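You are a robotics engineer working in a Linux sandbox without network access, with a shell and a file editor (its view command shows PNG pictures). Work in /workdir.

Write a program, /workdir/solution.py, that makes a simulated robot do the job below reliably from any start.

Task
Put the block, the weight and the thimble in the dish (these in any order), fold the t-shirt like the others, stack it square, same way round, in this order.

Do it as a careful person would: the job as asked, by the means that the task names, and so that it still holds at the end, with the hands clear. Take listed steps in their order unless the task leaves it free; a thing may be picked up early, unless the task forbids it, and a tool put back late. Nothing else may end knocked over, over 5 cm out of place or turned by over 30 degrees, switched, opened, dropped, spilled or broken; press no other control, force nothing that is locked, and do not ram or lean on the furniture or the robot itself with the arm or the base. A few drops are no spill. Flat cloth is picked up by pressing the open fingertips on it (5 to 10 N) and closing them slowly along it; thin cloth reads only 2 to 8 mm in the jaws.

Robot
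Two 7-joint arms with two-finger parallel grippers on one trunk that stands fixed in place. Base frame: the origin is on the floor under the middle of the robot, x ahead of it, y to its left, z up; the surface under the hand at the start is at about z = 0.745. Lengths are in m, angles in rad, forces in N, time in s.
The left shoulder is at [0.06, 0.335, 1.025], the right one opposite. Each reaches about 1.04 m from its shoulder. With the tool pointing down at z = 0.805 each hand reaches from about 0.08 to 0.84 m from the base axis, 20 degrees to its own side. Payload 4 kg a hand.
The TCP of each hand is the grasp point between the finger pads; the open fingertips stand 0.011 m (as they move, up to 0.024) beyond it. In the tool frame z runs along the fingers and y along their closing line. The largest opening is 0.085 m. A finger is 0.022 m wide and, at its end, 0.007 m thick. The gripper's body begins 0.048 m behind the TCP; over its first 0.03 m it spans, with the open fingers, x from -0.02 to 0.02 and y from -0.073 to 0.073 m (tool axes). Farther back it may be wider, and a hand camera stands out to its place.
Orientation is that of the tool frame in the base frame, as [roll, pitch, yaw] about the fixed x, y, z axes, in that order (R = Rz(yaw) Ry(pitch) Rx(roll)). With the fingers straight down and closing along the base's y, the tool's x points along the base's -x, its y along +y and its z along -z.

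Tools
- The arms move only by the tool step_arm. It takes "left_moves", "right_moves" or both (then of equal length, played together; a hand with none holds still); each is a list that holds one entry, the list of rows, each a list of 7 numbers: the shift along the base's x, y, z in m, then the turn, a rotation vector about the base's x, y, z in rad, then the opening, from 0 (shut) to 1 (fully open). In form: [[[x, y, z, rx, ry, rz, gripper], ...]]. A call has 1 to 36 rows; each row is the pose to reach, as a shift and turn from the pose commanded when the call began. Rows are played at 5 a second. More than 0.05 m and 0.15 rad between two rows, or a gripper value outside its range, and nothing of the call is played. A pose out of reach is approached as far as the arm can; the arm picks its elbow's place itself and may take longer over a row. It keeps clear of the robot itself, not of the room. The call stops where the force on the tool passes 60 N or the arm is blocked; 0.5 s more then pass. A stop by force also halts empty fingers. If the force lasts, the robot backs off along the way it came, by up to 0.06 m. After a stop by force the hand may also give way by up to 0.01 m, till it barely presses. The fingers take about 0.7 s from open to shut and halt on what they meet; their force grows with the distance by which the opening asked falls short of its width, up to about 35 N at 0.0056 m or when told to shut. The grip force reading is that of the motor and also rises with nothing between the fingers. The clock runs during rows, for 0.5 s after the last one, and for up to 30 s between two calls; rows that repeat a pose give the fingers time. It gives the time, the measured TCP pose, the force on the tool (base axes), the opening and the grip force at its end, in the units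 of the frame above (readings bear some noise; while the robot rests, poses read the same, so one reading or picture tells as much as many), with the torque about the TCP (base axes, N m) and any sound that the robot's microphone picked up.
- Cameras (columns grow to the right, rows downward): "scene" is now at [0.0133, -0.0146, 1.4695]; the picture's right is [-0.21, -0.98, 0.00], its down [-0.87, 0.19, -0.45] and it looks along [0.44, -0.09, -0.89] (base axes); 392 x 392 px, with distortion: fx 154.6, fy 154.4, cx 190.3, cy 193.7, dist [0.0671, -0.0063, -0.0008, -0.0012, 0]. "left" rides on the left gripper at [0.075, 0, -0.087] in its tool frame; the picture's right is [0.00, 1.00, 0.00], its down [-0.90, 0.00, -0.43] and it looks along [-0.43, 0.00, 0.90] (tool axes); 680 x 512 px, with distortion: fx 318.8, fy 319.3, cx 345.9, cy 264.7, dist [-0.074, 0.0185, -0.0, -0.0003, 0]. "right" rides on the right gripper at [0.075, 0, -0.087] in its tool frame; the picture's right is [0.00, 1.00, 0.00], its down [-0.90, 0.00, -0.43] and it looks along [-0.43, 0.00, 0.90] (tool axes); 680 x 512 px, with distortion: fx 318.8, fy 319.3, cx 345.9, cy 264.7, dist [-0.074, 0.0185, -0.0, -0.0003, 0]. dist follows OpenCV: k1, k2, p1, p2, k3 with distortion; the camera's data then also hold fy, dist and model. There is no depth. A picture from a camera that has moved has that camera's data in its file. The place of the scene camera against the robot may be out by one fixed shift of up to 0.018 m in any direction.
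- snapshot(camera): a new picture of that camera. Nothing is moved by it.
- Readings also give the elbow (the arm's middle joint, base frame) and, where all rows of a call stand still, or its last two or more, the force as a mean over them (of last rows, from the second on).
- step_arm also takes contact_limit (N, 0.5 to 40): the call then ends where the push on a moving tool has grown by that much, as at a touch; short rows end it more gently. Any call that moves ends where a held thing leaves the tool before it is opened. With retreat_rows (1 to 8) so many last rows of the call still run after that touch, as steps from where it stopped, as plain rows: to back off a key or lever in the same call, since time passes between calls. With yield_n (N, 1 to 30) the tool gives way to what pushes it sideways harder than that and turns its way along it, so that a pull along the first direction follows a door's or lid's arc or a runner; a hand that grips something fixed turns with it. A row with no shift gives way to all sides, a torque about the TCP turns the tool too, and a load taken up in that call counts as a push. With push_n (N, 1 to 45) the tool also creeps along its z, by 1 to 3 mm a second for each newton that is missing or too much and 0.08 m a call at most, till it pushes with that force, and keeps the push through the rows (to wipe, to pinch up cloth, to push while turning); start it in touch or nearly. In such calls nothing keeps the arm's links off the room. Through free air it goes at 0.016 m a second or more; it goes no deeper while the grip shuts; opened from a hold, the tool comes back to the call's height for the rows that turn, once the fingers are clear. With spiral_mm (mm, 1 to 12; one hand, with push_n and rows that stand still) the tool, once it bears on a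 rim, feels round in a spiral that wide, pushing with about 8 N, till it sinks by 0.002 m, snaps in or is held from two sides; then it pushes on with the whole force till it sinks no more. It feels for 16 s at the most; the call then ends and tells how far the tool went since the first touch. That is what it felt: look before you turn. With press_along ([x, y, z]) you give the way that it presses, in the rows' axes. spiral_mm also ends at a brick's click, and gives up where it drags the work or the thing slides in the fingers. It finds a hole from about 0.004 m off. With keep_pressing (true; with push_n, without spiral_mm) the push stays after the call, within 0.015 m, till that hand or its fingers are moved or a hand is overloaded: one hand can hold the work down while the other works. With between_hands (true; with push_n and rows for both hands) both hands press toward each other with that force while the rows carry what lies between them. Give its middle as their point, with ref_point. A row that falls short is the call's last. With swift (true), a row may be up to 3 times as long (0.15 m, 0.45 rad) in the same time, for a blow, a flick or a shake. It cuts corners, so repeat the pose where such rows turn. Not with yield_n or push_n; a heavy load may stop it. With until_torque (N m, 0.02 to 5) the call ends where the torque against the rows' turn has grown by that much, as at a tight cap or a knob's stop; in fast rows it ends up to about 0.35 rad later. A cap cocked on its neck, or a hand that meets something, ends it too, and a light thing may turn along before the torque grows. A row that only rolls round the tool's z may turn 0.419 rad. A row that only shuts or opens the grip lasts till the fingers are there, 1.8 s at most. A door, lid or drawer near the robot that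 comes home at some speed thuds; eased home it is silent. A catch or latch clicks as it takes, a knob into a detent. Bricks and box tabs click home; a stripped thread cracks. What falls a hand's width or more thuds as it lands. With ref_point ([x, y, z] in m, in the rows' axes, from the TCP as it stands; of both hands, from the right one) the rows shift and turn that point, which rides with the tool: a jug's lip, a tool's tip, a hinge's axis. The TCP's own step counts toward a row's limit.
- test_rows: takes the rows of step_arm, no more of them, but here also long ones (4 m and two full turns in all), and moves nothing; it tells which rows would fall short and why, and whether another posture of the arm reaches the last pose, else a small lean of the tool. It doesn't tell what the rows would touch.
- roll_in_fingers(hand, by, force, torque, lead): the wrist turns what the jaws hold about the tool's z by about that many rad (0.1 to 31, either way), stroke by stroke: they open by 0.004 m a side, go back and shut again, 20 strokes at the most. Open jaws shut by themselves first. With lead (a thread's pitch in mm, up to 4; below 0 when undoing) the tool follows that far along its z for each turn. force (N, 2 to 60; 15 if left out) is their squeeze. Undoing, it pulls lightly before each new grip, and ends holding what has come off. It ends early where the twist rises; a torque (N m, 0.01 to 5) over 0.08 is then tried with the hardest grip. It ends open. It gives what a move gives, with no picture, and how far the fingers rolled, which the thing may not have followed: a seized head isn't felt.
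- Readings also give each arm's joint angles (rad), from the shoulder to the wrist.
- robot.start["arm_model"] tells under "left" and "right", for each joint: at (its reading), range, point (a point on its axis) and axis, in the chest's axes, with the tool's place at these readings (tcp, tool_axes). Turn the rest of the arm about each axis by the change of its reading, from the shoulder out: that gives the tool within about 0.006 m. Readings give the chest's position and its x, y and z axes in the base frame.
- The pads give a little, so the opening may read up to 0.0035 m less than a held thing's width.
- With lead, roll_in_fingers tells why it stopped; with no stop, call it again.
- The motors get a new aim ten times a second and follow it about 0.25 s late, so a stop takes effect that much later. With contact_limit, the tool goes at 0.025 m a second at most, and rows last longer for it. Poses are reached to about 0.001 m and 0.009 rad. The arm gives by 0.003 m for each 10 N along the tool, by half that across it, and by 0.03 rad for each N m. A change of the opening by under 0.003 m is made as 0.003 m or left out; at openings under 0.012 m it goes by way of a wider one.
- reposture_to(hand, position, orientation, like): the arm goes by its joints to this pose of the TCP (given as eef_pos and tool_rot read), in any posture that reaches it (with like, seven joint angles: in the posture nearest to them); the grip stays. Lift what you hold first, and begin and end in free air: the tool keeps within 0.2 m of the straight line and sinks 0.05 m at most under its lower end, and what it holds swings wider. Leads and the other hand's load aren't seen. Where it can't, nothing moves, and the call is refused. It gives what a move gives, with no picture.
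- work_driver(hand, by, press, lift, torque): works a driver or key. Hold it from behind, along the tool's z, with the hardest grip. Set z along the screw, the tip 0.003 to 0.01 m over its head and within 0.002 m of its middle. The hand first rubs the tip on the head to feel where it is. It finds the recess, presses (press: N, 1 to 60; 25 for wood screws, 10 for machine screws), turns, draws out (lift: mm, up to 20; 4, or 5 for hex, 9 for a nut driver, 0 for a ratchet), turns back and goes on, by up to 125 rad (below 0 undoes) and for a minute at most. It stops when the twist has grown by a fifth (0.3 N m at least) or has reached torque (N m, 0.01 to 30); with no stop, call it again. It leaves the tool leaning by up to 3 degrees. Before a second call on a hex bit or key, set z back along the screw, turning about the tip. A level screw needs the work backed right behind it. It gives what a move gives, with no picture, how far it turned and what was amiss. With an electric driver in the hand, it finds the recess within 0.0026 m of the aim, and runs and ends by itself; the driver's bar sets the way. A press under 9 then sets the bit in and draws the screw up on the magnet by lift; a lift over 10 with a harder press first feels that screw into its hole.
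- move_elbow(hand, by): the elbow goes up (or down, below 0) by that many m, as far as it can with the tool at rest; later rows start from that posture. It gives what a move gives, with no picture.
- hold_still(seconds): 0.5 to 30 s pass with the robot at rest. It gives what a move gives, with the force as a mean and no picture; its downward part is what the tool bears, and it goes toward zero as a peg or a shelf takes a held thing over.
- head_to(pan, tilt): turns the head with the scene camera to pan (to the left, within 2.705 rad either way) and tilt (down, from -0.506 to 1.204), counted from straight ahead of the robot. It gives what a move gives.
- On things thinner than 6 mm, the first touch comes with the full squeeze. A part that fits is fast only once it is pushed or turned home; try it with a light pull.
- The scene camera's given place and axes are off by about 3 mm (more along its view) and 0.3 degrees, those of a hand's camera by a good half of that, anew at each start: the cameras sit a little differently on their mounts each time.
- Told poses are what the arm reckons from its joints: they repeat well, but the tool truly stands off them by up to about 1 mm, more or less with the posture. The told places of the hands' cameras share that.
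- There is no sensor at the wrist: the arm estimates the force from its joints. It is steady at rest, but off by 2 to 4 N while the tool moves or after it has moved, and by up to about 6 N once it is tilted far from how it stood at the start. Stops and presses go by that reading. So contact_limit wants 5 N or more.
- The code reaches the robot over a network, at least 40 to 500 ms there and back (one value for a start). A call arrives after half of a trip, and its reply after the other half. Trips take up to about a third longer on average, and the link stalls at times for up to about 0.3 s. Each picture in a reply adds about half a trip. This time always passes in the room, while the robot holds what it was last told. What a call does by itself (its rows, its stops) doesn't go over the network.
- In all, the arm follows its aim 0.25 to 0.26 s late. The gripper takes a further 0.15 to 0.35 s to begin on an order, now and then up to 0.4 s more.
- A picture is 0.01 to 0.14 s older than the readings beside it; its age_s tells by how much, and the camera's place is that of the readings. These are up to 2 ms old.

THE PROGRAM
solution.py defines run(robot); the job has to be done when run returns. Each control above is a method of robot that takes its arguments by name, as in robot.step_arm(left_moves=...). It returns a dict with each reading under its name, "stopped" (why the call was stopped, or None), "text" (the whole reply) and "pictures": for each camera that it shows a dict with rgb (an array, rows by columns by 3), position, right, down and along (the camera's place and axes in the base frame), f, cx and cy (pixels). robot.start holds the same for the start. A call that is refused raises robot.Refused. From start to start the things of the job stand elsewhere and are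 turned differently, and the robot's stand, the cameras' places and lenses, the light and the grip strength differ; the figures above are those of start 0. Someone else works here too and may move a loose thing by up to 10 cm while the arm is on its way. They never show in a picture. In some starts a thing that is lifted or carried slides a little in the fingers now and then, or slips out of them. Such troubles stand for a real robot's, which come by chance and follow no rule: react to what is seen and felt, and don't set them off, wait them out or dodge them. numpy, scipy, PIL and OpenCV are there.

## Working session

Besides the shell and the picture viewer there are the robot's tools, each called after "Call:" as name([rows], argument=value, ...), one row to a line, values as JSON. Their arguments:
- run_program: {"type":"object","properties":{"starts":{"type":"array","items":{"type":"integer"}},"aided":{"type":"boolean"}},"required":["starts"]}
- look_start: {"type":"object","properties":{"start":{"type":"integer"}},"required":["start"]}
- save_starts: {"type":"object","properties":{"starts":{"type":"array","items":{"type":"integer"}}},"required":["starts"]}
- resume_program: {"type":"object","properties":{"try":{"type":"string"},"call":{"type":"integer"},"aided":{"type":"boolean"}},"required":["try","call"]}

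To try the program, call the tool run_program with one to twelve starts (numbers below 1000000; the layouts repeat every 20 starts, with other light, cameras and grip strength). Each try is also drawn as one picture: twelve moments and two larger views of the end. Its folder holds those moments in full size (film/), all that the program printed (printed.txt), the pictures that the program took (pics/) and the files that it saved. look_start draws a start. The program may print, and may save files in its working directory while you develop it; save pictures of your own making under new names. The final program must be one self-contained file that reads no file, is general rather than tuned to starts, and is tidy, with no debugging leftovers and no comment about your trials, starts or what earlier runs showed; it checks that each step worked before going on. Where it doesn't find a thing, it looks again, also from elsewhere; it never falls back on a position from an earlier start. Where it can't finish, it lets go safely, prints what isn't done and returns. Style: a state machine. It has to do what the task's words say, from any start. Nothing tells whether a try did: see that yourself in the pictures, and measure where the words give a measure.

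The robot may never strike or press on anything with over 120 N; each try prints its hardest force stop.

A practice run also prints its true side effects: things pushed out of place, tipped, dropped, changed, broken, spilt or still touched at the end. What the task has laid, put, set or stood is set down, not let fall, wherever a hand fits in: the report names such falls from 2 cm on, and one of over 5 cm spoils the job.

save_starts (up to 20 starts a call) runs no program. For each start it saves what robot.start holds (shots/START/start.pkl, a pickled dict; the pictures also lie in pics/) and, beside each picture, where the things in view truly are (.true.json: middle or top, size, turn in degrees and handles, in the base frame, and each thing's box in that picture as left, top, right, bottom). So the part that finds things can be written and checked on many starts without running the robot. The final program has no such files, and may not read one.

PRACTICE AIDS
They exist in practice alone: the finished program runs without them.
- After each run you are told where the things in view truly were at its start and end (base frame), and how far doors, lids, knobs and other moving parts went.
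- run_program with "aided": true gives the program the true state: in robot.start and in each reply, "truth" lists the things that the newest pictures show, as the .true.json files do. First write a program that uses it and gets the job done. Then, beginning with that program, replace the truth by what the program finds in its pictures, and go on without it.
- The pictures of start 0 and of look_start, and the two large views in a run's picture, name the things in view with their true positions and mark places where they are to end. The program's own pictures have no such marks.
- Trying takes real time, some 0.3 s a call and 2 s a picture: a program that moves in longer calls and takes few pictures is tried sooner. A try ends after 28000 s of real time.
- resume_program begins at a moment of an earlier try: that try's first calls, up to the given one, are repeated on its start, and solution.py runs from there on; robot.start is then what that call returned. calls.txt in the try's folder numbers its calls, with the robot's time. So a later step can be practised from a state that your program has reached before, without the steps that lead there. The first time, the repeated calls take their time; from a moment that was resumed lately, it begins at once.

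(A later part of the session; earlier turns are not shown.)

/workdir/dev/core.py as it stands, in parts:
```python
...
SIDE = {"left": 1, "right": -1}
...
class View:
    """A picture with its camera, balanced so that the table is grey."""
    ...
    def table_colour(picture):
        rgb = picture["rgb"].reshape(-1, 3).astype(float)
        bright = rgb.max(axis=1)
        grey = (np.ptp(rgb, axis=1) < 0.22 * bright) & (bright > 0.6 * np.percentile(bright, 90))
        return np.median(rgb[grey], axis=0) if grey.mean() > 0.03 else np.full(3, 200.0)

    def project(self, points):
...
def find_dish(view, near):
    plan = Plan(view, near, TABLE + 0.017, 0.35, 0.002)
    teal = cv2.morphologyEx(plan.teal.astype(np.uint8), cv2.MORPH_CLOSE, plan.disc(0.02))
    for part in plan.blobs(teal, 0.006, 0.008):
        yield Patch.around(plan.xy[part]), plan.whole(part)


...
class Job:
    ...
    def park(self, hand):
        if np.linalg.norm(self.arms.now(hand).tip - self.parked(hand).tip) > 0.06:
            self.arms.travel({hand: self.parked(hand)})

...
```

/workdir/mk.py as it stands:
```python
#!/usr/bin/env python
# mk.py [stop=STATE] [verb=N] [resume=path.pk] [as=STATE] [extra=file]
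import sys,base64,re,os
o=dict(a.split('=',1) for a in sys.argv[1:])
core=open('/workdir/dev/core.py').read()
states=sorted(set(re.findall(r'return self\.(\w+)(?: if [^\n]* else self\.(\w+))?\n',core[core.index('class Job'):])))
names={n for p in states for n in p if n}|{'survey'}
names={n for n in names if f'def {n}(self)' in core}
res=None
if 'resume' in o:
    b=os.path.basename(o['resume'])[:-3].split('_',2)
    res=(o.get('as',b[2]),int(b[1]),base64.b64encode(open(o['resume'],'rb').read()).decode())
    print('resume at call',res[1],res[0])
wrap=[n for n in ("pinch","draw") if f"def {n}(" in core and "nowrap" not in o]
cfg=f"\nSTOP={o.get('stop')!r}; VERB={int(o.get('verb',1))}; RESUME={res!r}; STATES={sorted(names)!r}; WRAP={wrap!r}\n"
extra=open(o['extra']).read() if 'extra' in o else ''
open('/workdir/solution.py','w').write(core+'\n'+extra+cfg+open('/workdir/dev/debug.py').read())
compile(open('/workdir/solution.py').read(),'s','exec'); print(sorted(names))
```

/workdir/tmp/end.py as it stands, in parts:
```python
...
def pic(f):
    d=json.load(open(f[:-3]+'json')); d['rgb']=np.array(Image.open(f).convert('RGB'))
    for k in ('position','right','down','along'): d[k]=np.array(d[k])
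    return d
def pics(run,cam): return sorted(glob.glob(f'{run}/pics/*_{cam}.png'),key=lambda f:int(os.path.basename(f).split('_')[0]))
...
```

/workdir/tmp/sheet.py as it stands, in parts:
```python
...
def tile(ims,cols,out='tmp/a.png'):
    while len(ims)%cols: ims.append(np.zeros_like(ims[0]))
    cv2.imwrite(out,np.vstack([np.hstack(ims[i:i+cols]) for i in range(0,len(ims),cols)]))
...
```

View /workdir/tmp/a.png

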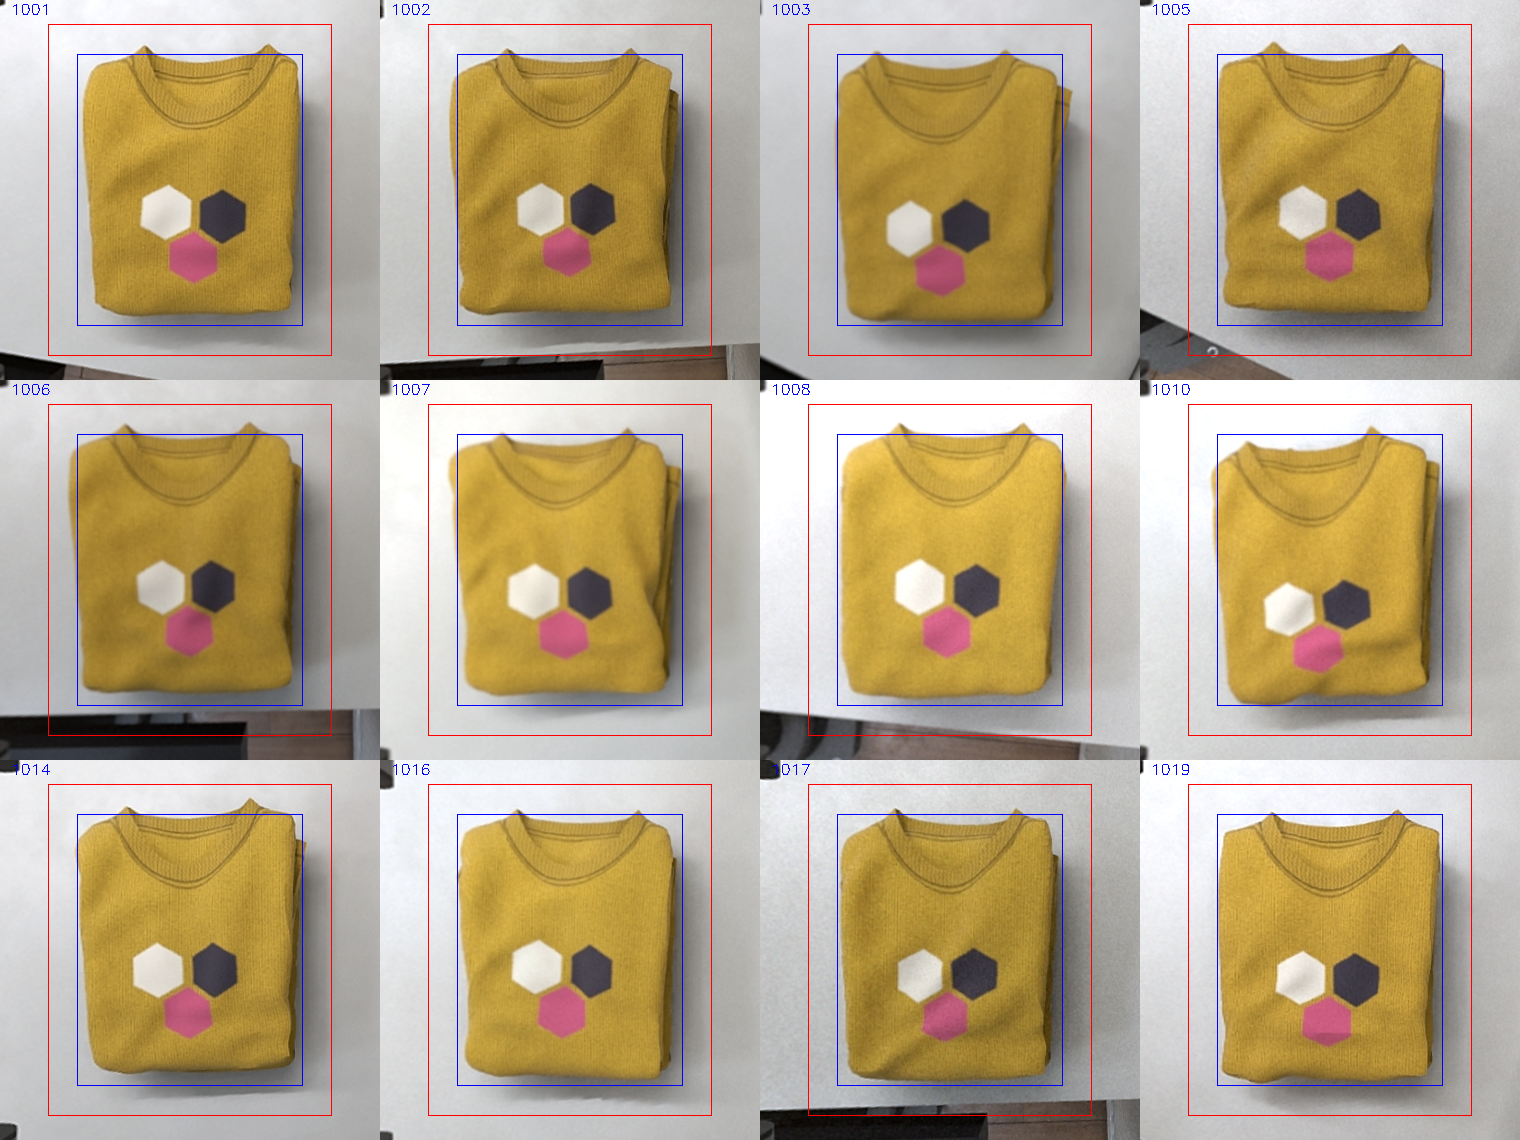

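```bash
cd /workdir; ls runs/036_start1010/film; python -c "
from PIL import Image
import glob
for f in sorted(glob.glob('runs/036_start1010/film/*'))[-3:]: print(f,Image.open(f).size)
print(Image.open('runs/036_start1010/film.png').size)"; sed -n 58,90p runs/036_start1010/calls.txt | tr '\n' ';'; ls runs/036_start1010/pics | grep png | tr '\n' ' '
```

```text
00_0s.png
01_21s.png
02_45s.png
03_64s.png
04_82s.png
05_100s.png
06_134s.png
07_166s.png
08_196s.png
09_235s.png
10_292s.png
11_329s.png
runs/036_start1010/film/09_235s.png (640, 400)
runs/036_start1010/film/10_292s.png (640, 400)
runs/036_start1010/film/11_329s.png (640, 400)
(1280, 1000)
58 118.0 s step_arm;59 122.8 s step_arm;60 125.3 s step_arm;61 127.9 s step_arm;62 129.1 s step_arm;63 134.0 s step_arm;64 139.6 s step_arm;65 146.8 s step_arm;66 151.0 s step_arm;67 155.0 s step_arm;68 159.9 s step_arm;69 161.3 s step_arm;70 163.1 s step_arm;71 165.5 s step_arm;72 166.9 s step_arm;73 171.4 s step_arm;74 175.8 s step_arm;75 179.6 s step_arm;76 179.9 s snapshot;77 185.2 s step_arm;78 185.5 s snapshot;79 186.1 s snapshot;80 187.7 s step_arm;81 189.5 s step_arm;82 191.7 s step_arm;83 195.7 s step_arm;84 197.6 s step_arm;85 199.3 s step_arm;86 200.6 s step_arm;87 205.0 s step_arm;88 209.8 s step_arm;89 210.2 s snapshot;90 214.4 s step_arm;000_left.png 000_right.png 000_scene.png 001_scene.png 002_left.png 003_right.png 008_right.png 012_left.png 015_left.png 021_left.png 031_right.png 033_right.png 039_right.png 048_left.png 051_left.png 056_left.png 064_left.png 068_right.png 070_left.png 071_right.png 099_right.png 102_right.png 103_left.png 115_right.png 117_left.png 118_right.png 124_right.png 132_right.png 141_right.png 146_right.png 149_right.png 151_right.png 153_left.png 154_right.png 164_left.png 171_right.png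 
```

View /workdir/runs/036_start1010/film.png

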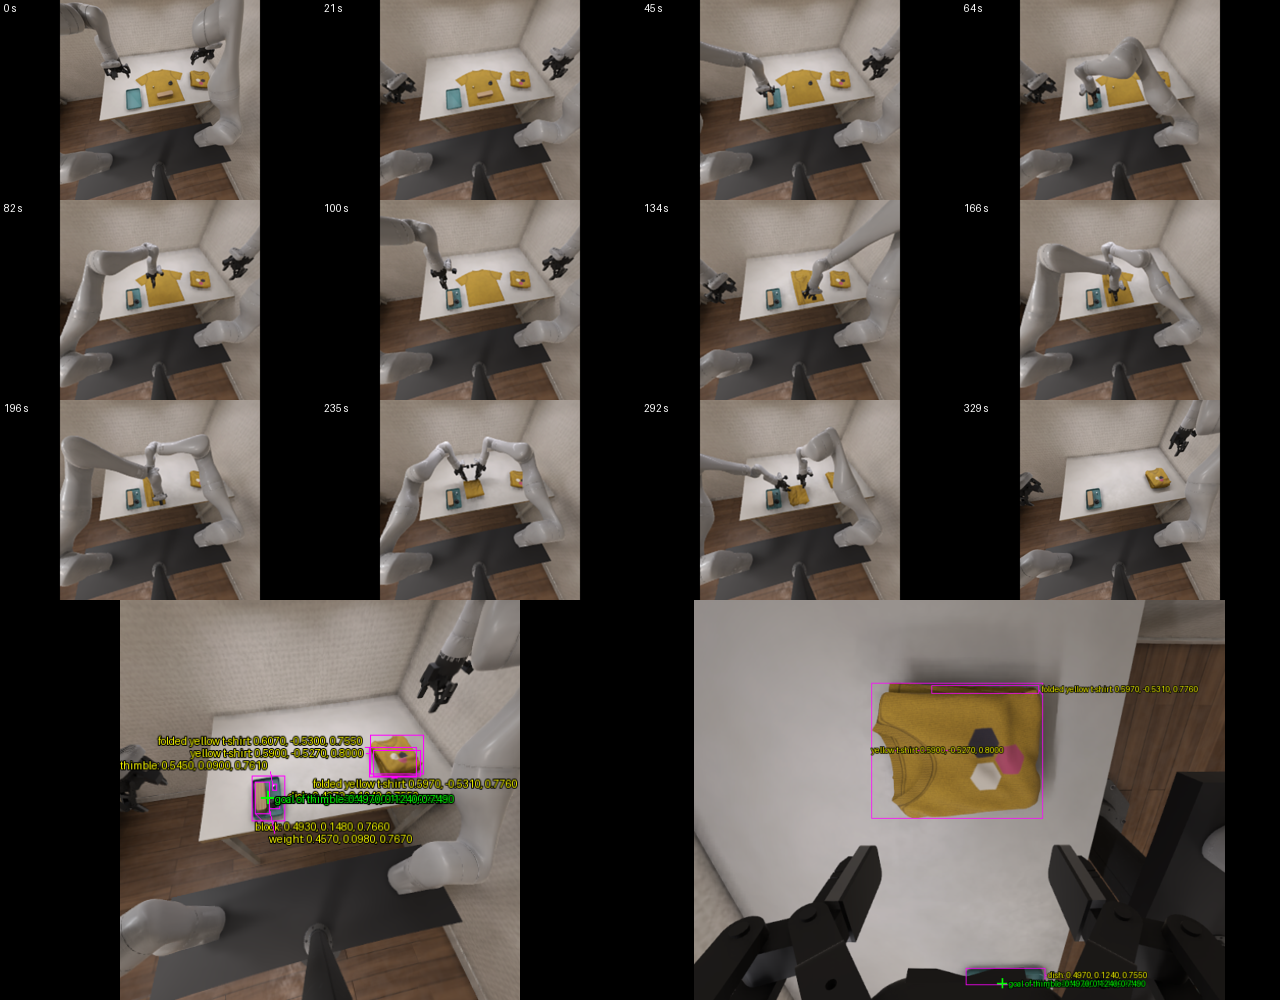

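```bash
cd /workdir; cat > tmp/dish.py <<'E'
import sys,json; sys.path.insert(0,'/workdir/tmp')
from end import *
# per run: the dish as last seen whole by the left camera, and in the film's last frame
ims=[]
for run in sys.argv[1:]:
    fs=pics(run,'left'); white=View.table_colour(pic(fs[0])); best=None
    for f in fs[1:]:
        d=pic(f)
        if abs(d['position'][2]-1.056)<0.012 and d['right'][0]**2>0.98:
            v=View(d,white)
            for dish,whole in find_dish(v,d['position'][:2]+[0,0.1]): best=v,dish
    v,dish=best; s=np.linspace(0.12,-0.12,200); A,B=np.meshgrid(s,s[30:-30],indexing='ij'); xy=dish.centre+np.dstack([A,B])
    a=cv2.remap(np.clip(v.rgb*215,0,255).astype(np.uint8),v.project(np.dstack([xy,np.full(xy.shape[:2],0.76)])).astype(np.float32),None,cv2.INTER_CUBIC)[:,:,::-1]
    im=cv2.imread(sorted(glob.glob(run+'/film/*.png'))[-1]); f=im.astype(int); m=(np.minimum(f[...,0],f[...,1])-f[...,2]>22); r,c=np.median(np.argwhere(m),axis=0).astype(int)
    b=cv2.resize(im[r-28:r+28,c-24:c+24],(171,200),interpolation=cv2.INTER_CUBIC)
    o=np.hstack([a,b]); cv2.putText(o,run.split('start')[1],(4,12),0,0.45,(0,0,255)); ims.append(o)
tile(ims,4)
E
python tmp/dish.py runs/036_*
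```

```text
(no output)
```

View /workdir/tmp/a.png

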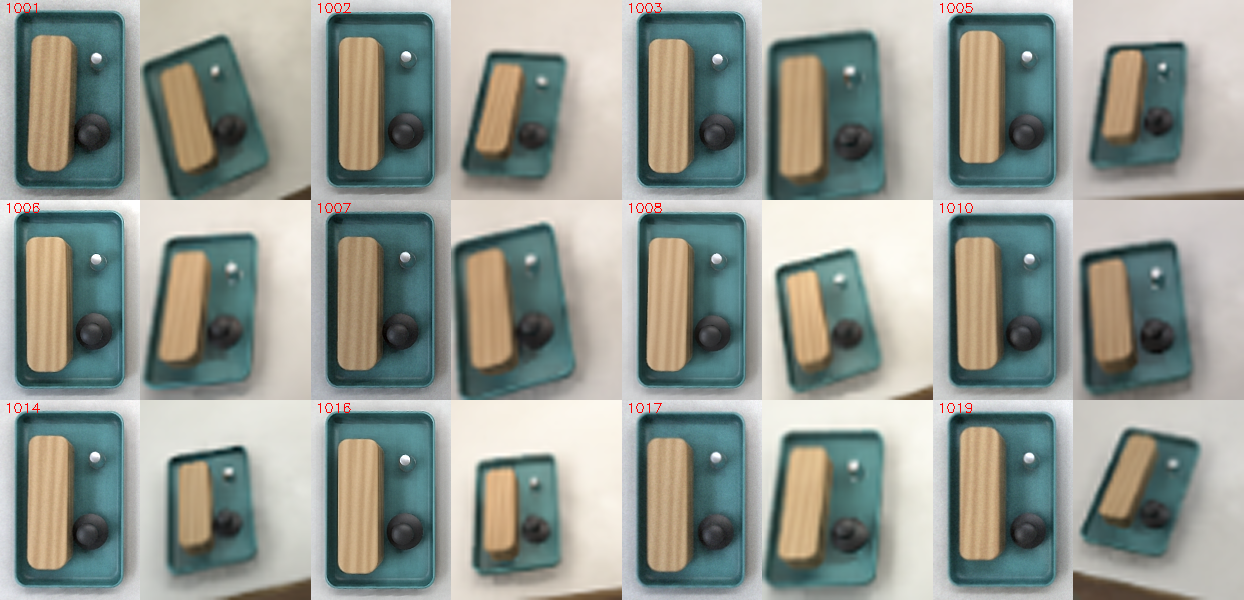

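```bash
cd /workdir; ls runs/034_start90/*shift*; ./mk.py verb=2 stop=fold_right resume=$(ls runs/034_start90/s_*_shift_shirt.pk)
```

```text
runs/034_start90/s_083_shift_shirt.pk
resume at call 83 shift_shirt
['check_dish', 'check_stack', 'clear_thing', 'ease_pile', 'fold_half', 'fold_left', 'fold_right', 'leave_packet', 'seek_dish', 'shift_shirt', 'stack', 'survey', 'turn_packet']
```

Call:
resume_program(try="036_start1010", call=62, aided=true)

```text
start 1010: the program ran to its end; ended at 172 s after 11 calls; force stops 0; side effects: none; picture: runs/037_start1010/film.png
truly, at the start (base frame, m): block middle [0.477, -0.167, 0.766], turned -87.0 degrees; dish top [0.497, 0.123, 0.749], turned -90.0 degrees; weight middle [0.607, -0.257, 0.765], turned 90.0 degrees; thimble middle [0.587, -0.077, 0.761], turned 90.0 degrees; yellow t-shirt middle [0.618, -0.167, 0.747], its own corners (two of the hem, then the upper outer ends) [[0.387, -0.333, 0.747], [0.387, 0.0, 0.747], [0.733, 0.086, 0.748], [0.733, -0.419, 0.748]], the middle of its top edge [0.821, -0.167, 0.747], 100% lying open; dish middle [0.497, 0.123, 0.755], turned -90.0 degrees; folded yellow t-shirt middle [0.595, -0.56, 0.776], turned -108.0 degrees; folded yellow t-shirt middle [0.604, -0.558, 0.755], turned -111.0 degrees
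truly, at the end (base frame, m): block middle [0.493, 0.148, 0.766], turned -179.0 degrees; dish top [0.497, 0.124, 0.749], turned -90.0 degrees; weight middle [0.457, 0.098, 0.767], turned 88.0 degrees; thimble middle [0.545, 0.09, 0.761], turned 90.0 degrees; yellow t-shirt middle [0.617, -0.104, 0.749], its own corners (two of the hem, then the upper outer ends) [[0.388, -0.237, 0.747], [0.39, -0.048, 0.761], [0.715, -0.14, 0.761], [0.734, -0.321, 0.747]], the middle of its top edge [0.819, -0.067, 0.747], 77% lying open; dish middle [0.497, 0.124, 0.755], turned -90.0 degrees; folded yellow t-shirt middle [0.595, -0.56, 0.776], turned -108.0 degrees; folded yellow t-shirt middle [0.604, -0.558, 0.755], turned -111.0 degrees
n: row 27 (row 27: the arm would meet the other arm; short by 0.016 m and 0.017 rad)']
shift_shirt: a hand was stopped on its way
   c87 ok=True r [ 0.4   -0.567  0.985] want [ 0.4   -0.567  0.985] y-94 l[0. 0.] w0.0848 F[ 2.  2. -1.] el[ 0.135 -0.435  1.425] q[-0.9   0.32 -0.39  1.63  0.12  1.22  1.99]
   c88 ok=True l [0.4   0.334 0.985] want [0.4   0.333 0.985] y60 l[0. 0.] w0.0848 F[ 0. -1. -1.] el[0.112 0.368 1.441] q[-0.52  0.16 -0.58  1.84  0.09  1.17  2.  ]

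shift_shirt c88  dish(0.496,0.121 h0.0 0.208x0.128) pile(0.588,-0.552 h-17.9 0.211x0.198)   c89 ok=True l [ 0.478 -0.167  0.778] want [ 0.478 -0.167  0.778] y90 l[0. 0.] w0.0848 F[-0. -1. -0.] el[0.341 0.09  1.227] q[ 0.72  1.08 -0.38  0.94  0.36  1.19  0.52] r [ 0.713 -0.167  0.778] want [ 0.713 -0.167  0.778] y-90 l[0. 0.] w0.0848 F[ 2. -2.  0.] el[ 0.444 -0.305  1.194] q[ 0.08  1.16 -0.52  0.78  0.5   1.3   1.11]
   c90 ok=True l [ 0.479 -0.167  0.738] want [ 0.478 -0.167  0.738] y90 l[0. 0.] w0.0848 F[ 1.  0. -0.] el[0.346 0.083 1.209] q[ 0.73  1.12 -0.37  0.96  0.38  1.11  0.51] r [ 0.714 -0.167  0.738] want [ 0.713 -0.167  0.738] y-90 l[0. 0.] w0.0848 F[ 1. -2.  1.] el[ 0.452 -0.303  1.177] q[ 0.08  1.21 -0.51  0.81  0.51  1.22  1.1 ]
   c91 ok=True l [ 0.479 -0.167  0.734] want [ 0.479 -0.167  0.738] y90 l[0. 0.] w0.0852 F[-1.  0.  4.] el[0.347 0.083 1.208] q[ 0.73  1.13 -0.37  0.97  0.37  1.1   0.5 ] r [ 0.714 -0.166  0.735] want [ 0.714 -0.167  0.738] y-90 l[ 0. -0.] w0.0852 F[ 0. -2.  5.] el[ 0.452 -0.303  1.175] q[ 0.08  1.21 -0.51  0.8   0.51  1.22  1.11]
   c92 ok=True l [ 0.479 -0.072  0.734] want [ 0.478 -0.07   0.734] y90 l[0. 0.] w0.0852 F[ 1. -2.  6.] el[0.357 0.146 1.26 ] q[ 0.57  0.98 -0.37  1.32  0.39  0.9   0.54] r [ 0.714 -0.071  0.735] want [ 0.713 -0.07   0.735] y-90 l[0. 0.] w0.0856 F[ 3. -2.  4.] el[ 0.452 -0.232  1.141] q[ 0.26  1.3  -0.49  0.58  0.49  1.32  1.04]
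   c93 ok=True l [ 0.478 -0.069  0.79 ] want [ 0.479 -0.072  0.794] y90 l[ 0. -0.] w0.0848 F[ 1. -1. -1.] el[0.342 0.161 1.288] q[ 0.56  0.9  -0.4   1.3   0.36  1.02  0.56] r [ 0.713 -0.07   0.791] want [ 0.714 -0.071  0.795] y-90 l[0. 0.] w0.0848 F[ 1. -1.  2.] el[ 0.444 -0.23   1.166] q[ 0.27  1.24 -0.5   0.54  0.47  1.42  1.05]
   c94 ok=True r [ 0.4   -0.47   0.985] want [ 0.4   -0.47   0.985] y-82 l[0. 0.] w0.0848 F[ 2. -2. -1.] el[ 0.112 -0.417  1.433] q[-0.96  0.25 -0.71  1.76  0.18  1.2   1.92]

fold_right c94  dish(0.496,0.121 h0.0 0.208x0.128) pile(0.588,-0.552 h-17.9 0.211x0.198)end c94 real=445
```

```bash
cd /workdir; cmp dev/core.py dev/core_036.py && echo "core = version of batch 036"; cp dev/core.py solution.py; head -c 2200 runs/037_start1010/printed.txt; echo; grep -n "def shift_shirt" -A 16 dev/core.py
```

```text
core = version of batch 036

shift_shirt c83  dish(0.496,0.121 h0.0 0.208x0.128) pile(0.588,-0.552 h-17.9 0.211x0.198)   c84 ok=True l [0.4   0.333 0.985] want [0.4   0.333 0.985] y60 l[0. 0.] w0.0848 F[ 0. -1. -1.] el[0.112 0.365 1.441] q[-0.49  0.16 -0.55  1.84  0.09  1.17  2.01]
   c85 ok=False l [ 0.474 -0.135  0.863] want [ 0.478 -0.167  0.778] y90 l[0. 0.] w0.0848 F[ 0.  1. -0.] el[0.324 0.126 1.281] q[ 0.68  0.92 -0.41  0.99  0.33  1.3   0.58] r [ 0.713 -0.167  0.854] want [ 0.713 -0.167  0.778] y-90 l[0. 0.] w0.0852 F[0. 1. 2.] el[ 0.421 -0.274  1.233] q[ 0.17  1.06 -0.25  0.68  0.22  1.42  1.24]
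['left hand out of reach, approached as far as the arm can: row 16 (row 16: the arm would meet the other arm; short by 0.033 m and 0.035 rad)']
   c86 ok=False l [ 0.475 -0.151  0.858] want [ 0.478 -0.167  0.778] y90 l[0. 0.] w0.0848 F[ 0.  0. -1.] el[0.324 0.113 1.27 ] q[ 0.71  0.95 -0.39  0.93  0.33  1.31  0.56] r [ 0.714 -0.167  0.855] want [ 0.713 -0.167  0.778] y-90 l[0. 0.] w0.0848 F[ 1. -2. -0.] el[ 0.425 -0.284  1.229] q[ 0.14  1.07 -0.36  0.67  0.32  1.44  1.21]
['left hand out of reach, approached as far as the arm can: row 27 (row 27: the arm would meet the other arm; short by 0.016 m and 0.017 rad)']
shift_shirt: a hand was stopped on its way
   c87 ok=True r [ 0.4   -0.567  0.985] want [ 0.4   -0.567  0.985] y-94 l[0. 0.] w0.0848 F[ 2.  2. -1.] el[ 0.135 -0.435  1.425] q[-0.9   0.32 -0.39  1.63  0.12  1.22  1.99]
   c88 ok=True l [0.4   0.334 0.985] want [0.4   0.333 0.985] y60 l[0. 0.] w0.0848 F[ 0. -1. -1.] el[0.112 0.368 1.441] q[-0.52  0.16 -0.58  1.84  0.09  1.17  2.  ]

shift_shirt c88  dish(0.496,0.121 h0.0 0.208x0.128) pile(0.588,-0.552 h-17.9 0.211x0.198)   c89 ok=True l [ 0.478 -0.167  0.778] want [ 0.478 -0.167  0.778] y90 l[0. 0.] w0.0848 F[-0. -1. -0.] el[0.341 0.09  1.227] q[ 0.72  1.08 -0.38  0.94  0.36  1.19  0.52] r [ 0.713 -0.167  0.778] want [ 0.713 -0.167  0.778] y-90 l[0. 0.] w0.0848 F[ 2. -2.  0.] el[ 0.444 -0.305  1.194] q[ 0.08  1.16 -0.52  0.78  0.5   1.3   1.11]
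   c90 ok=True l [ 0.479 -0.167  0.738] want [ 0.478 -0.167  0.738] y90 l[0. 0.] w0.0848 F[ 1.  0. -0.] el[0.346 0.083 1.209] q[ 0.73  1.12 -0.37  0.96  0.38  1.11  0.51] r [ 0.714 -0.167  0.7
1133:    def shift_shirt(self):
1134-        """Slide the shirt to where both hands reach its hem and its other side well."""
1135-        hem = self.shirt.point(-self.shirt.length / 2)
1136-        room = self.dish.centre[1] - self.dish.width / 2 - hem[1] - FOLDED_WIDTH / 2 - 0.025
1137-        shift = np.array([max(0.0, 0.36 - hem[0]), np.clip(-0.07 - hem[1], 0.0, max(room, 0.0))])
1138-        if np.linalg.norm(shift) > 0.03:
1139-            self.park("left")
1140-            starts = {hand: Aim.upright(self.shirt.point(along), TABLE - 0.007, self.shirt.heading + 90 * SIDE[hand])
1141-                      for hand, along in (("left", -0.13), ("right", 0.105))}
1142-            self.slide({hand: [start, start.shifted(shift)] for hand, start in starts.items()}, 5)
1143-            self.shirt = replace(self.shirt, centre=self.shirt.centre + shift)
1144-            self.park("right")           # its forearm stands over the left wrist
1145-        return self.fold_right
1146-
1147-    def fold_right(self):
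1148-        _, points = self.look_at_spread_shirt()
1149-        if Flank.find(points, SIDE["left"], self.shirt.heading):
```

```bash
cd /workdir; python - <<'E'
s=open('dev/core.py').read()
a='''        if np.linalg.norm(shift) > 0.03:
            self.park("left")
'''
assert s.count(a)==1
s=s.replace(a,'''        if np.linalg.norm(shift) > 0.03:
            for hand in SIDE:            # coming from the sides keeps the elbows apart
                self.park(hand)
''')
open('dev/core.py','w').write(s)
E
cp dev/core.py solution.py; cp dev/core.py dev/core_038.py; python -c "import solution"; diff dev/core_036.py solution.py
```

```text
1139c1139,1140
<             self.park("left")
---
>             for hand in SIDE:            # coming from the sides keeps the elbows apart
>                 self.park(hand)
```

Call:
run_program(starts=[2000,2004,2009,2011,2012,2013,2015,2018,2010,2014,2008,2007])

```text
start 2000: the program ran to its end; ended at 270 s after 125 calls; force stops 0; side effects: none; picture: runs/038_start2000/film.png
truly, at the start (base frame, m): block middle [0.377, -0.117, 0.766], turned -87.0 degrees; dish top [0.397, 0.173, 0.749], turned -90.0 degrees; weight middle [0.507, -0.207, 0.765], turned 90.0 degrees; thimble middle [0.487, -0.025, 0.761], turned 93.0 degrees; yellow t-shirt middle [0.518, -0.117, 0.747], its own corners (two of the hem, then the upper outer ends) [[0.287, -0.283, 0.747], [0.287, 0.05, 0.747], [0.633, 0.136, 0.748], [0.633, -0.369, 0.748]], the middle of its top edge [0.721, -0.117, 0.747], 100% lying open; dish middle [0.397, 0.173, 0.755], turned -90.0 degrees; folded yellow t-shirt middle [0.424, -0.479, 0.776], turned -98.0 degrees; folded yellow t-shirt middle [0.434, -0.482, 0.755], turned -100.0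 degrees
truly, at the end (base frame, m): block middle [0.392, 0.194, 0.766], turned 178.0 degrees; dish top [0.397, 0.173, 0.749], turned -90.0 degrees; weight middle [0.359, 0.141, 0.767], turned 92.0 degrees; thimble middle [0.448, 0.139, 0.761], turned 94.0 degrees; yellow t-shirt middle [0.419, -0.477, 0.799], its own corners (two of the hem, then the upper outer ends) [[0.528, -0.461, 0.793], [0.521, -0.539, 0.799], [0.466, -0.426, 0.805], [0.447, -0.51, 0.792]], the middle of its top edge [0.53, -0.487, 0.793], 26% lying open; folded yellow t-shirt middle [0.424, -0.479, 0.776], turned -98.0 degrees; folded yellow t-shirt middle [0.434, -0.482, 0.755], turned -100.0 degrees; dish middle [0.397, 0.173, 0.755], turned -90.0 degrees
Done: the things are in the dish and the t-shirt is folded and stacked.

start 2004: the program ran to its end; ended at 270 s after 118 calls; force stops 0; side effects: none; picture: runs/038_start2004/film.png
truly, at the start (base frame, m): block middle [0.477, -0.067, 0.766], turned -87.0 degrees; dish top [0.497, 0.223, 0.749], turned -90.0 degrees; weight middle [0.602, -0.154, 0.765], turned 89.0 degrees; thimble middle [0.586, 0.025, 0.761], turned 91.0 degrees; yellow t-shirt middle [0.618, -0.067, 0.747], its own corners (two of the hem, then the upper outer ends) [[0.387, -0.233, 0.747], [0.386, 0.1, 0.747], [0.733, 0.186, 0.748], [0.733, -0.319, 0.748]], the middle of its top edge [0.821, -0.067, 0.747], 100% lying open; folded yellow t-shirt middle [0.504, -0.412, 0.776], turned -81.0 degrees; dish middle [0.497, 0.223, 0.755], turned -90.0 degrees; folded yellow t-shirt middle [0.516, -0.4, 0.755], turned -84.0 degrees
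truly, at the end (base frame, m): block middle [0.502, 0.245, 0.766], turned 0.0 degrees; dish top [0.497, 0.223, 0.749], turned -90.0 degrees; weight middle [0.456, 0.199, 0.767], turned 89.0 degrees; yellow t-shirt middle [0.502, -0.409, 0.8], its own corners (two of the hem, then the upper outer ends) [[0.593, -0.354, 0.795], [0.608, -0.432, 0.797], [0.545, -0.35, 0.805], [0.541, -0.457, 0.798]], the middle of its top edge [0.616, -0.397, 0.787], 26% lying open; folded yellow t-shirt middle [0.504, -0.412, 0.776], turned -81.0 degrees; folded yellow t-shirt middle [0.516, -0.4, 0.755], turned -84.0 degrees; dish middle [0.497, 0.223, 0.755], turned -90.0 degrees
Done: the things are in the dish and the t-shirt is folded and stacked.

start 2009: the program ran to its end; ended at 263 s after 141 calls; force stops 0; side effects: none; picture: runs/038_start2009/film.png
truly, at the start (base frame, m): block middle [0.377, -0.067, 0.766], turned -87.0 degrees; dish top [0.397, 0.223, 0.749], turned -90.0 degrees; weight middle [0.507, -0.157, 0.765], turned 90.0 degrees; thimble middle [0.487, 0.023, 0.761], turned 90.0 degrees; yellow t-shirt middle [0.518, -0.067, 0.747], its own corners (two of the hem, then the upper outer ends) [[0.287, -0.233, 0.747], [0.286, 0.1, 0.747], [0.633, 0.186, 0.748], [0.633, -0.319, 0.748]], the middle of its top edge [0.721, -0.067, 0.747], 100% lying open; dish middle [0.397, 0.223, 0.755], turned -90.0 degrees; folded yellow t-shirt middle [0.47, -0.442, 0.776], turned -92.0 degrees; folded yellow t-shirt middle [0.48, -0.441, 0.755], turned -94.0 degrees
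truly, at the end (base frame, m): block middle [0.392, 0.242, 0.766], turned 180.0 degrees; dish top [0.397, 0.223, 0.749], turned -90.0 degrees; weight middle [0.359, 0.192, 0.767], turned 89.0 degrees; yellow t-shirt middle [0.462, -0.44, 0.8], its own corners (two of the hem, then the upper outer ends) [[0.563, -0.403, 0.794], [0.567, -0.488, 0.797], [0.506, -0.38, 0.805], [0.51, -0.467, 0.794]], the middle of its top edge [0.573, -0.432, 0.791], 26% lying open; folded yellow t-shirt middle [0.47, -0.442, 0.776], turned -92.0 degrees; folded yellow t-shirt middle [0.48, -0.441, 0.755], turned -94.0 degrees; dish middle [0.397, 0.223, 0.755], turned -90.0 degrees
clear_thing: the block slipped out of the fingers
Done: the things are in the dish and the t-shirt is folded and stacked.

start 2011: the program ran to its end; ended at 242 s after 124 calls; force stops 0; side effects: none; picture: runs/038_start2011/film.png
truly, at the start (base frame, m): block middle [0.377, -0.067, 0.766], turned -87.0 degrees; dish top [0.397, 0.223, 0.749], turned -90.0 degrees; weight middle [0.507, -0.157, 0.765], turned 90.0 degrees; thimble middle [0.487, 0.023, 0.761], turned 90.0 degrees; yellow t-shirt middle [0.518, -0.067, 0.747], its own corners (two of the hem, then the upper outer ends) [[0.287, -0.233, 0.747], [0.286, 0.1, 0.747], [0.633, 0.186, 0.748], [0.633, -0.319, 0.748]], the middle of its top edge [0.721, -0.067, 0.747], 100% lying open; dish middle [0.397, 0.223, 0.755], turned -90.0 degrees; folded yellow t-shirt middle [0.466, -0.462, 0.776], turned -92.0 degrees; folded yellow t-shirt middle [0.476, -0.461, 0.755], turned -94.0 degrees
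truly, at the end (base frame, m): block middle [0.393, 0.245, 0.766], turned 180.0 degrees; dish top [0.397, 0.223, 0.749], turned -90.0 degrees; weight middle [0.356, 0.194, 0.767], turned 90.0 degrees; thimble middle [0.446, 0.19, 0.761], turned 90.0 degrees; yellow t-shirt middle [0.456, -0.458, 0.801], its own corners (two of the hem, then the upper outer ends) [[0.544, -0.421, 0.797], [0.554, -0.499, 0.793], [0.518, -0.417, 0.814], [0.494, -0.494, 0.798]], the middle of its top edge [0.571, -0.458, 0.788], 26% lying open; folded yellow t-shirt middle [0.466, -0.462, 0.776], turned -92.0 degrees; folded yellow t-shirt middle [0.476, -0.461, 0.755], turned -94.0 degrees; dish middle [0.397, 0.223, 0.755], turned -90.0 degrees
Done: the things are in the dish and the t-shirt is folded and stacked.

start 2012: the program ran to its end; ended at 229 s after 118 calls; force stops 0; side effects: none; picture: runs/038_start2012/film.png
truly, at the start (base frame, m): block middle [0.477, -0.067, 0.766], turned -87.0 degrees; dish top [0.497, 0.223, 0.749], turned -90.0 degrees; weight middle [0.607, -0.157, 0.765], turned 90.0 degrees; thimble middle [0.587, 0.023, 0.761], turned 90.0 degrees; yellow t-shirt middle [0.618, -0.067, 0.747], its own corners (two of the hem, then the upper outer ends) [[0.387, -0.233, 0.747], [0.386, 0.1, 0.747], [0.733, 0.186, 0.748], [0.733, -0.319, 0.748]], the middle of its top edge [0.821, -0.067, 0.747], 100% lying open; dish middle [0.497, 0.223, 0.755], turned -90.0 degrees; folded yellow t-shirt middle [0.537, -0.447, 0.776], turned -80.0 degrees; folded yellow t-shirt middle [0.548, -0.435, 0.755], turned -83.0 degrees
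truly, at the end (base frame, m): block middle [0.503, 0.252, 0.766], turned 0.0 degrees; dish top [0.497, 0.226, 0.749], turned -90.0 degrees; weight middle [0.456, 0.203, 0.767], turned 90.0 degrees; thimble middle [0.552, 0.194, 0.761], turned 90.0 degrees; yellow t-shirt middle [0.537, -0.446, 0.799], its own corners (two of the hem, then the upper outer ends) [[0.629, -0.395, 0.795], [0.65, -0.472, 0.792], [0.572, -0.385, 0.803], [0.585, -0.494, 0.804]], the middle of its top edge [0.645, -0.424, 0.791], 26% lying open; folded yellow t-shirt middle [0.537, -0.447, 0.776], turned -80.0 degrees; folded yellow t-shirt middle [0.548, -0.435, 0.755], turned -83.0 degrees; dish middle [0.497, 0.226, 0.755], turned -90.0 degrees
Done: the things are in the dish and the t-shirt is folded and stacked.

start 2013: the program ran to its end; ended at 303 s after 124 calls; force stops 0; side effects: none; picture: runs/038_start2013/film.png
truly, at the start (base frame, m): block middle [0.377, -0.067, 0.766], turned -87.0 degrees; dish top [0.397, 0.223, 0.749], turned -90.0 degrees; weight middle [0.507, -0.157, 0.765], turned 90.0 degrees; thimble middle [0.487, 0.023, 0.761], turned 90.0 degrees; yellow t-shirt middle [0.518, -0.067, 0.747], its own corners (two of the hem, then the upper outer ends) [[0.287, -0.233, 0.747], [0.286, 0.1, 0.747], [0.633, 0.186, 0.748], [0.633, -0.319, 0.748]], the middle of its top edge [0.721, -0.067, 0.747], 100% lying open; dish middle [0.397, 0.223, 0.755], turned -90.0 degrees; folded yellow t-shirt middle [0.402, -0.447, 0.776], turned -89.0 degrees; folded yellow t-shirt middle [0.412, -0.443, 0.755], turned -92.0 degrees
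truly, at the end (base frame, m): block middle [0.389, 0.246, 0.766], turned 180.0 degrees; dish top [0.397, 0.223, 0.749], turned -90.0 degrees; weight middle [0.357, 0.193, 0.767], turned 90.0 degrees; yellow t-shirt middle [0.396, -0.446, 0.8], its own corners (two of the hem, then the upper outer ends) [[0.499, -0.404, 0.794], [0.496, -0.504, 0.793], [0.439, -0.396, 0.804], [0.442, -0.475, 0.791]], the middle of its top edge [0.507, -0.439, 0.789], 27% lying open; folded yellow t-shirt middle [0.402, -0.447, 0.776], turned -89.0 degrees; folded yellow t-shirt middle [0.412, -0.443, 0.755], turned -92.0 degrees; dish middle [0.397, 0.223, 0.755], turned -90.0 degrees
Done: the things are in the dish and the t-shirt is folded and stacked.

start 2015: the program ran to its end; ended at 272 s after 124 calls; force stops 0; side effects: none; picture: runs/038_start2015/film.png
truly, at the start (base frame, m): block middle [0.378, -0.116, 0.766], turned -90.0 degrees; dish top [0.397, 0.173, 0.749], turned -90.0 degrees; weight middle [0.5, -0.209, 0.765], turned 91.0 degrees; thimble middle [0.487, -0.027, 0.761], turned 90.0 degrees; yellow t-shirt middle [0.518, -0.117, 0.747], its own corners (two of the hem, then the upper outer ends) [[0.287, -0.284, 0.747], [0.287, 0.049, 0.747], [0.633, 0.135, 0.748], [0.633, -0.369, 0.748]], the middle of its top edge [0.721, -0.117, 0.747], 100% lying open; dish middle [0.397, 0.173, 0.755], turned -90.0 degrees; folded yellow t-shirt middle [0.421, -0.509, 0.776], turned -83.0 degrees; folded yellow t-shirt middle [0.433, -0.5, 0.755], turned -85.0 degrees
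truly, at the end (base frame, m): block middle [0.389, 0.196, 0.766], turned 180.0 degrees; dish top [0.397, 0.173, 0.749], turned -90.0 degrees; weight middle [0.358, 0.142, 0.767], turned 90.0 degrees; yellow t-shirt middle [0.409, -0.507, 0.8], its own corners (two of the hem, then the upper outer ends) [[0.499, -0.461, 0.797], [0.522, -0.535, 0.794], [0.448, -0.442, 0.801], [0.462, -0.543, 0.797]], the middle of its top edge [0.519, -0.482, 0.789], 27% lying open; folded yellow t-shirt middle [0.421, -0.509, 0.776], turned -83.0 degrees; folded yellow t-shirt middle [0.433, -0.5, 0.755], turned -85.0 degrees; dish middle [0.397, 0.173, 0.755], turned -90.0 degrees
Done: the things are in the dish and the t-shirt is folded and stacked.

start 2018: the program ran to its end; ended at 224 s after 119 calls; force stops 0; side effects: none; picture: runs/038_start2018/film.png
truly, at the start (base frame, m): block middle [0.477, -0.067, 0.766], turned -87.0 degrees; dish top [0.497, 0.223, 0.749], turned -90.0 degrees; weight middle [0.607, -0.157, 0.765], turned 90.0 degrees; thimble middle [0.587, 0.023, 0.761], turned 90.0 degrees; yellow t-shirt middle [0.618, -0.067, 0.747], its own corners (two of the hem, then the upper outer ends) [[0.387, -0.233, 0.747], [0.386, 0.1, 0.747], [0.733, 0.186, 0.748], [0.733, -0.319, 0.748]], the middle of its top edge [0.821, -0.067, 0.747], 100% lying open; dish middle [0.497, 0.223, 0.755], turned -90.0 degrees; folded yellow t-shirt middle [0.504, -0.464, 0.776], turned -81.0 degrees; folded yellow t-shirt middle [0.515, -0.453, 0.755], turned -83.0 degrees
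truly, at the end (base frame, m): block middle [0.506, 0.245, 0.766], turned 0.0 degrees; dish top [0.497, 0.223, 0.749], turned -90.0 degrees; weight middle [0.458, 0.198, 0.767], turned 90.0 degrees; thimble middle [0.543, 0.191, 0.761], turned 90.0 degrees; yellow t-shirt middle [0.504, -0.463, 0.8], its own corners (two of the hem, then the upper outer ends) [[0.601, -0.428, 0.794], [0.616, -0.496, 0.797], [0.527, -0.392, 0.801], [0.549, -0.51, 0.797]], the middle of its top edge [0.614, -0.444, 0.79], 26% lying open; folded yellow t-shirt middle [0.504, -0.464, 0.776], turned -81.0 degrees; folded yellow t-shirt middle [0.515, -0.453, 0.755], turned -83.0 degrees; dish middle [0.497, 0.223, 0.755], turned -90.0 degrees
Done: the things are in the dish and the t-shirt is folded and stacked.

start 2010: the program ran to its end; ended at 292 s after 135 calls; force stops 0; side effects: none; picture: runs/038_start2010/film.png
truly, at the start (base frame, m): block middle [0.477, -0.167, 0.766], turned -87.0 degrees; dish top [0.497, 0.123, 0.749], turned -90.0 degrees; weight middle [0.607, -0.257, 0.765], turned 90.0 degrees; thimble middle [0.587, -0.077, 0.761], turned 90.0 degrees; yellow t-shirt middle [0.618, -0.167, 0.747], its own corners (two of the hem, then the upper outer ends) [[0.387, -0.334, 0.747], [0.387, -0.001, 0.747], [0.733, 0.085, 0.748], [0.733, -0.419, 0.748]], the middle of its top edge [0.821, -0.167, 0.747], 100% lying open; folded yellow t-shirt middle [0.594, -0.56, 0.776], turned -108.0 degrees; folded yellow t-shirt middle [0.604, -0.558, 0.755], turned -111.0 degrees; dish middle [0.497, 0.123, 0.755], turned -90.0 degrees
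truly, at the end (base frame, m): block middle [0.494, 0.145, 0.766], turned 180.0 degrees; dish top [0.497, 0.123, 0.749], turned -90.0 degrees; weight middle [0.46, 0.101, 0.767], turned 90.0 degrees; thimble middle [0.546, 0.091, 0.761], turned 90.0 degrees; yellow t-shirt middle [0.592, -0.526, 0.8], its own corners (two of the hem, then the upper outer ends) [[0.699, -0.475, 0.791], [0.701, -0.565, 0.793], [0.624, -0.475, 0.801], [0.622, -0.583, 0.797]], the middle of its top edge [0.7, -0.513, 0.792], 26% lying open; folded yellow t-shirt middle [0.597, -0.528, 0.776], turned -89.0 degrees; folded yellow t-shirt middle [0.607, -0.526, 0.755], turned -92.0 degrees; dish middle [0.497, 0.123, 0.755], turned -90.0 degrees
Done: the things are in the dish and the t-shirt is folded and stacked.

start 2014: the program ran to its end; ended at 377 s after 154 calls; force stops 0; side effects: none; picture: runs/038_start2014/film.png
truly, at the start (base frame, m): block middle [0.477, -0.167, 0.766], turned -87.0 degrees; dish top [0.497, 0.123, 0.749], turned -90.0 degrees; weight middle [0.61, -0.254, 0.765], turned 89.0 degrees; thimble middle [0.587, -0.077, 0.761], turned 90.0 degrees; yellow t-shirt middle [0.618, -0.167, 0.747], its own corners (two of the hem, then the upper outer ends) [[0.387, -0.333, 0.747], [0.387, 0.0, 0.747], [0.733, 0.086, 0.748], [0.733, -0.419, 0.748]], the middle of its top edge [0.821, -0.167, 0.747], 100% lying open; folded yellow t-shirt middle [0.581, -0.546, 0.776], turned -94.0 degrees; dish middle [0.497, 0.123, 0.755], turned -90.0 degrees; folded yellow t-shirt middle [0.591, -0.547, 0.755], turned -97.0 degrees
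truly, at the end (base frame, m): block middle [0.491, 0.145, 0.766], turned -180.0 degrees; dish top [0.497, 0.123, 0.749], turned -90.0 degrees; weight middle [0.458, 0.1, 0.767], turned 89.0 degrees; yellow t-shirt middle [0.58, -0.537, 0.8], its own corners (two of the hem, then the upper outer ends) [[0.679, -0.496, 0.792], [0.681, -0.592, 0.792], [0.631, -0.491, 0.805], [0.631, -0.532, 0.796]], the middle of its top edge [0.691, -0.553, 0.788], 27% lying open; folded yellow t-shirt middle [0.58, -0.539, 0.776], turned -90.0 degrees; folded yellow t-shirt middle [0.59, -0.539, 0.755], turned -94.0 degrees; dish middle [0.497, 0.123, 0.755], turned -90.0 degrees
shift_shirt: a hand was stopped on its way
shift_shirt: a hand was stopped on its way
shift_shirt: a hand was stopped on its way
shift_shirt: a hand was stopped on its way
shift_shirt: a hand was stopped on its way
Done: the things are in the dish and the t-shirt is folded and stacked.

start 2008: the program ran to its end; ended at 293 s after 127 calls; force stops 0; side effects: none; picture: runs/038_start2008/film.png
truly, at the start (base frame, m): block middle [0.427, -0.217, 0.766], turned -87.0 degrees; dish top [0.447, 0.073, 0.749], turned -90.0 degrees; weight middle [0.55, -0.308, 0.765], turned 91.0 degrees; thimble middle [0.537, -0.127, 0.761], turned 90.0 degrees; yellow t-shirt middle [0.568, -0.217, 0.747], its own corners (two of the hem, then the upper outer ends) [[0.337, -0.383, 0.747], [0.337, -0.05, 0.747], [0.683, 0.036, 0.748], [0.683, -0.469, 0.748]], the middle of its top edge [0.771, -0.217, 0.747], 100% lying open; dish middle [0.447, 0.073, 0.755], turned -90.0 degrees; folded yellow t-shirt middle [0.458, -0.605, 0.776], turned -84.0 degrees; folded yellow t-shirt middle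 [0.47, -0.596, 0.755], turned -86.0 degrees
truly, at the end (base frame, m): block middle [0.441, 0.094, 0.766], turned 180.0 degrees; dish top [0.447, 0.073, 0.749], turned -90.0 degrees; weight middle [0.404, 0.049, 0.767], turned 91.0 degrees; yellow t-shirt middle [0.459, -0.613, 0.799], its own corners (two of the hem, then the upper outer ends) [[0.548, -0.548, 0.792], [0.56, -0.655, 0.791], [0.508, -0.563, 0.804], [0.503, -0.661, 0.796]], the middle of its top edge [0.576, -0.616, 0.787], 28% lying open; folded yellow t-shirt middle [0.458, -0.605, 0.776], turned -84.0 degrees; folded yellow t-shirt middle [0.47, -0.596, 0.755], turned -86.0 degrees; dish middle [0.447, 0.073, 0.755], turned -90.0 degrees
Stopped because the edges lie up to 2.5 cm and the collar 3.0 cm off. Not done: the t-shirt is not stacked square on the pile.

start 2007: the program ran to its end; ended at 266 s after 128 calls; force stops 0; side effects: none; picture: runs/038_start2007/film.png
truly, at the start (base frame, m): block middle [0.377, -0.167, 0.766], turned -87.0 degrees; dish top [0.397, 0.123, 0.749], turned -90.0 degrees; weight middle [0.51, -0.258, 0.765], turned 89.0 degrees; thimble middle [0.487, -0.077, 0.761], turned 90.0 degrees; yellow t-shirt middle [0.518, -0.167, 0.747], its own corners (two of the hem, then the upper outer ends) [[0.287, -0.333, 0.747], [0.287, 0.0, 0.747], [0.633, 0.086, 0.748], [0.633, -0.419, 0.748]], the middle of its top edge [0.721, -0.167, 0.747], 100% lying open; dish middle [0.397, 0.123, 0.755], turned -90.0 degrees; folded yellow t-shirt middle [0.502, -0.568, 0.776], turned -102.0 degrees; folded yellow t-shirt middle [0.511, -0.569, 0.755], turned -105.0 degrees
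truly, at the end (base frame, m): block middle [0.39, 0.144, 0.766], turned 179.0 degrees; dish top [0.397, 0.123, 0.749], turned -90.0 degrees; weight middle [0.358, 0.1, 0.767], turned 89.0 degrees; thimble middle [0.448, 0.092, 0.761], turned 90.0 degrees; yellow t-shirt middle [0.503, -0.572, 0.799], its own corners (two of the hem, then the upper outer ends) [[0.612, -0.557, 0.792], [0.589, -0.644, 0.793], [0.545, -0.562, 0.798], [0.517, -0.637, 0.796]], the middle of its top edge [0.611, -0.612, 0.787], 27% lying open; folded yellow t-shirt middle [0.501, -0.568, 0.776], turned -102.0 degrees; folded yellow t-shirt middle [0.511, -0.569, 0.755], turned -105.0 degrees; dish middle [0.397, 0.123, 0.755], turned -90.0 degrees
Stopped because the edges lie up to 1.5 cm and the collar 2.6 cm off. Not done: the t-shirt is not stacked square on the pile.
```

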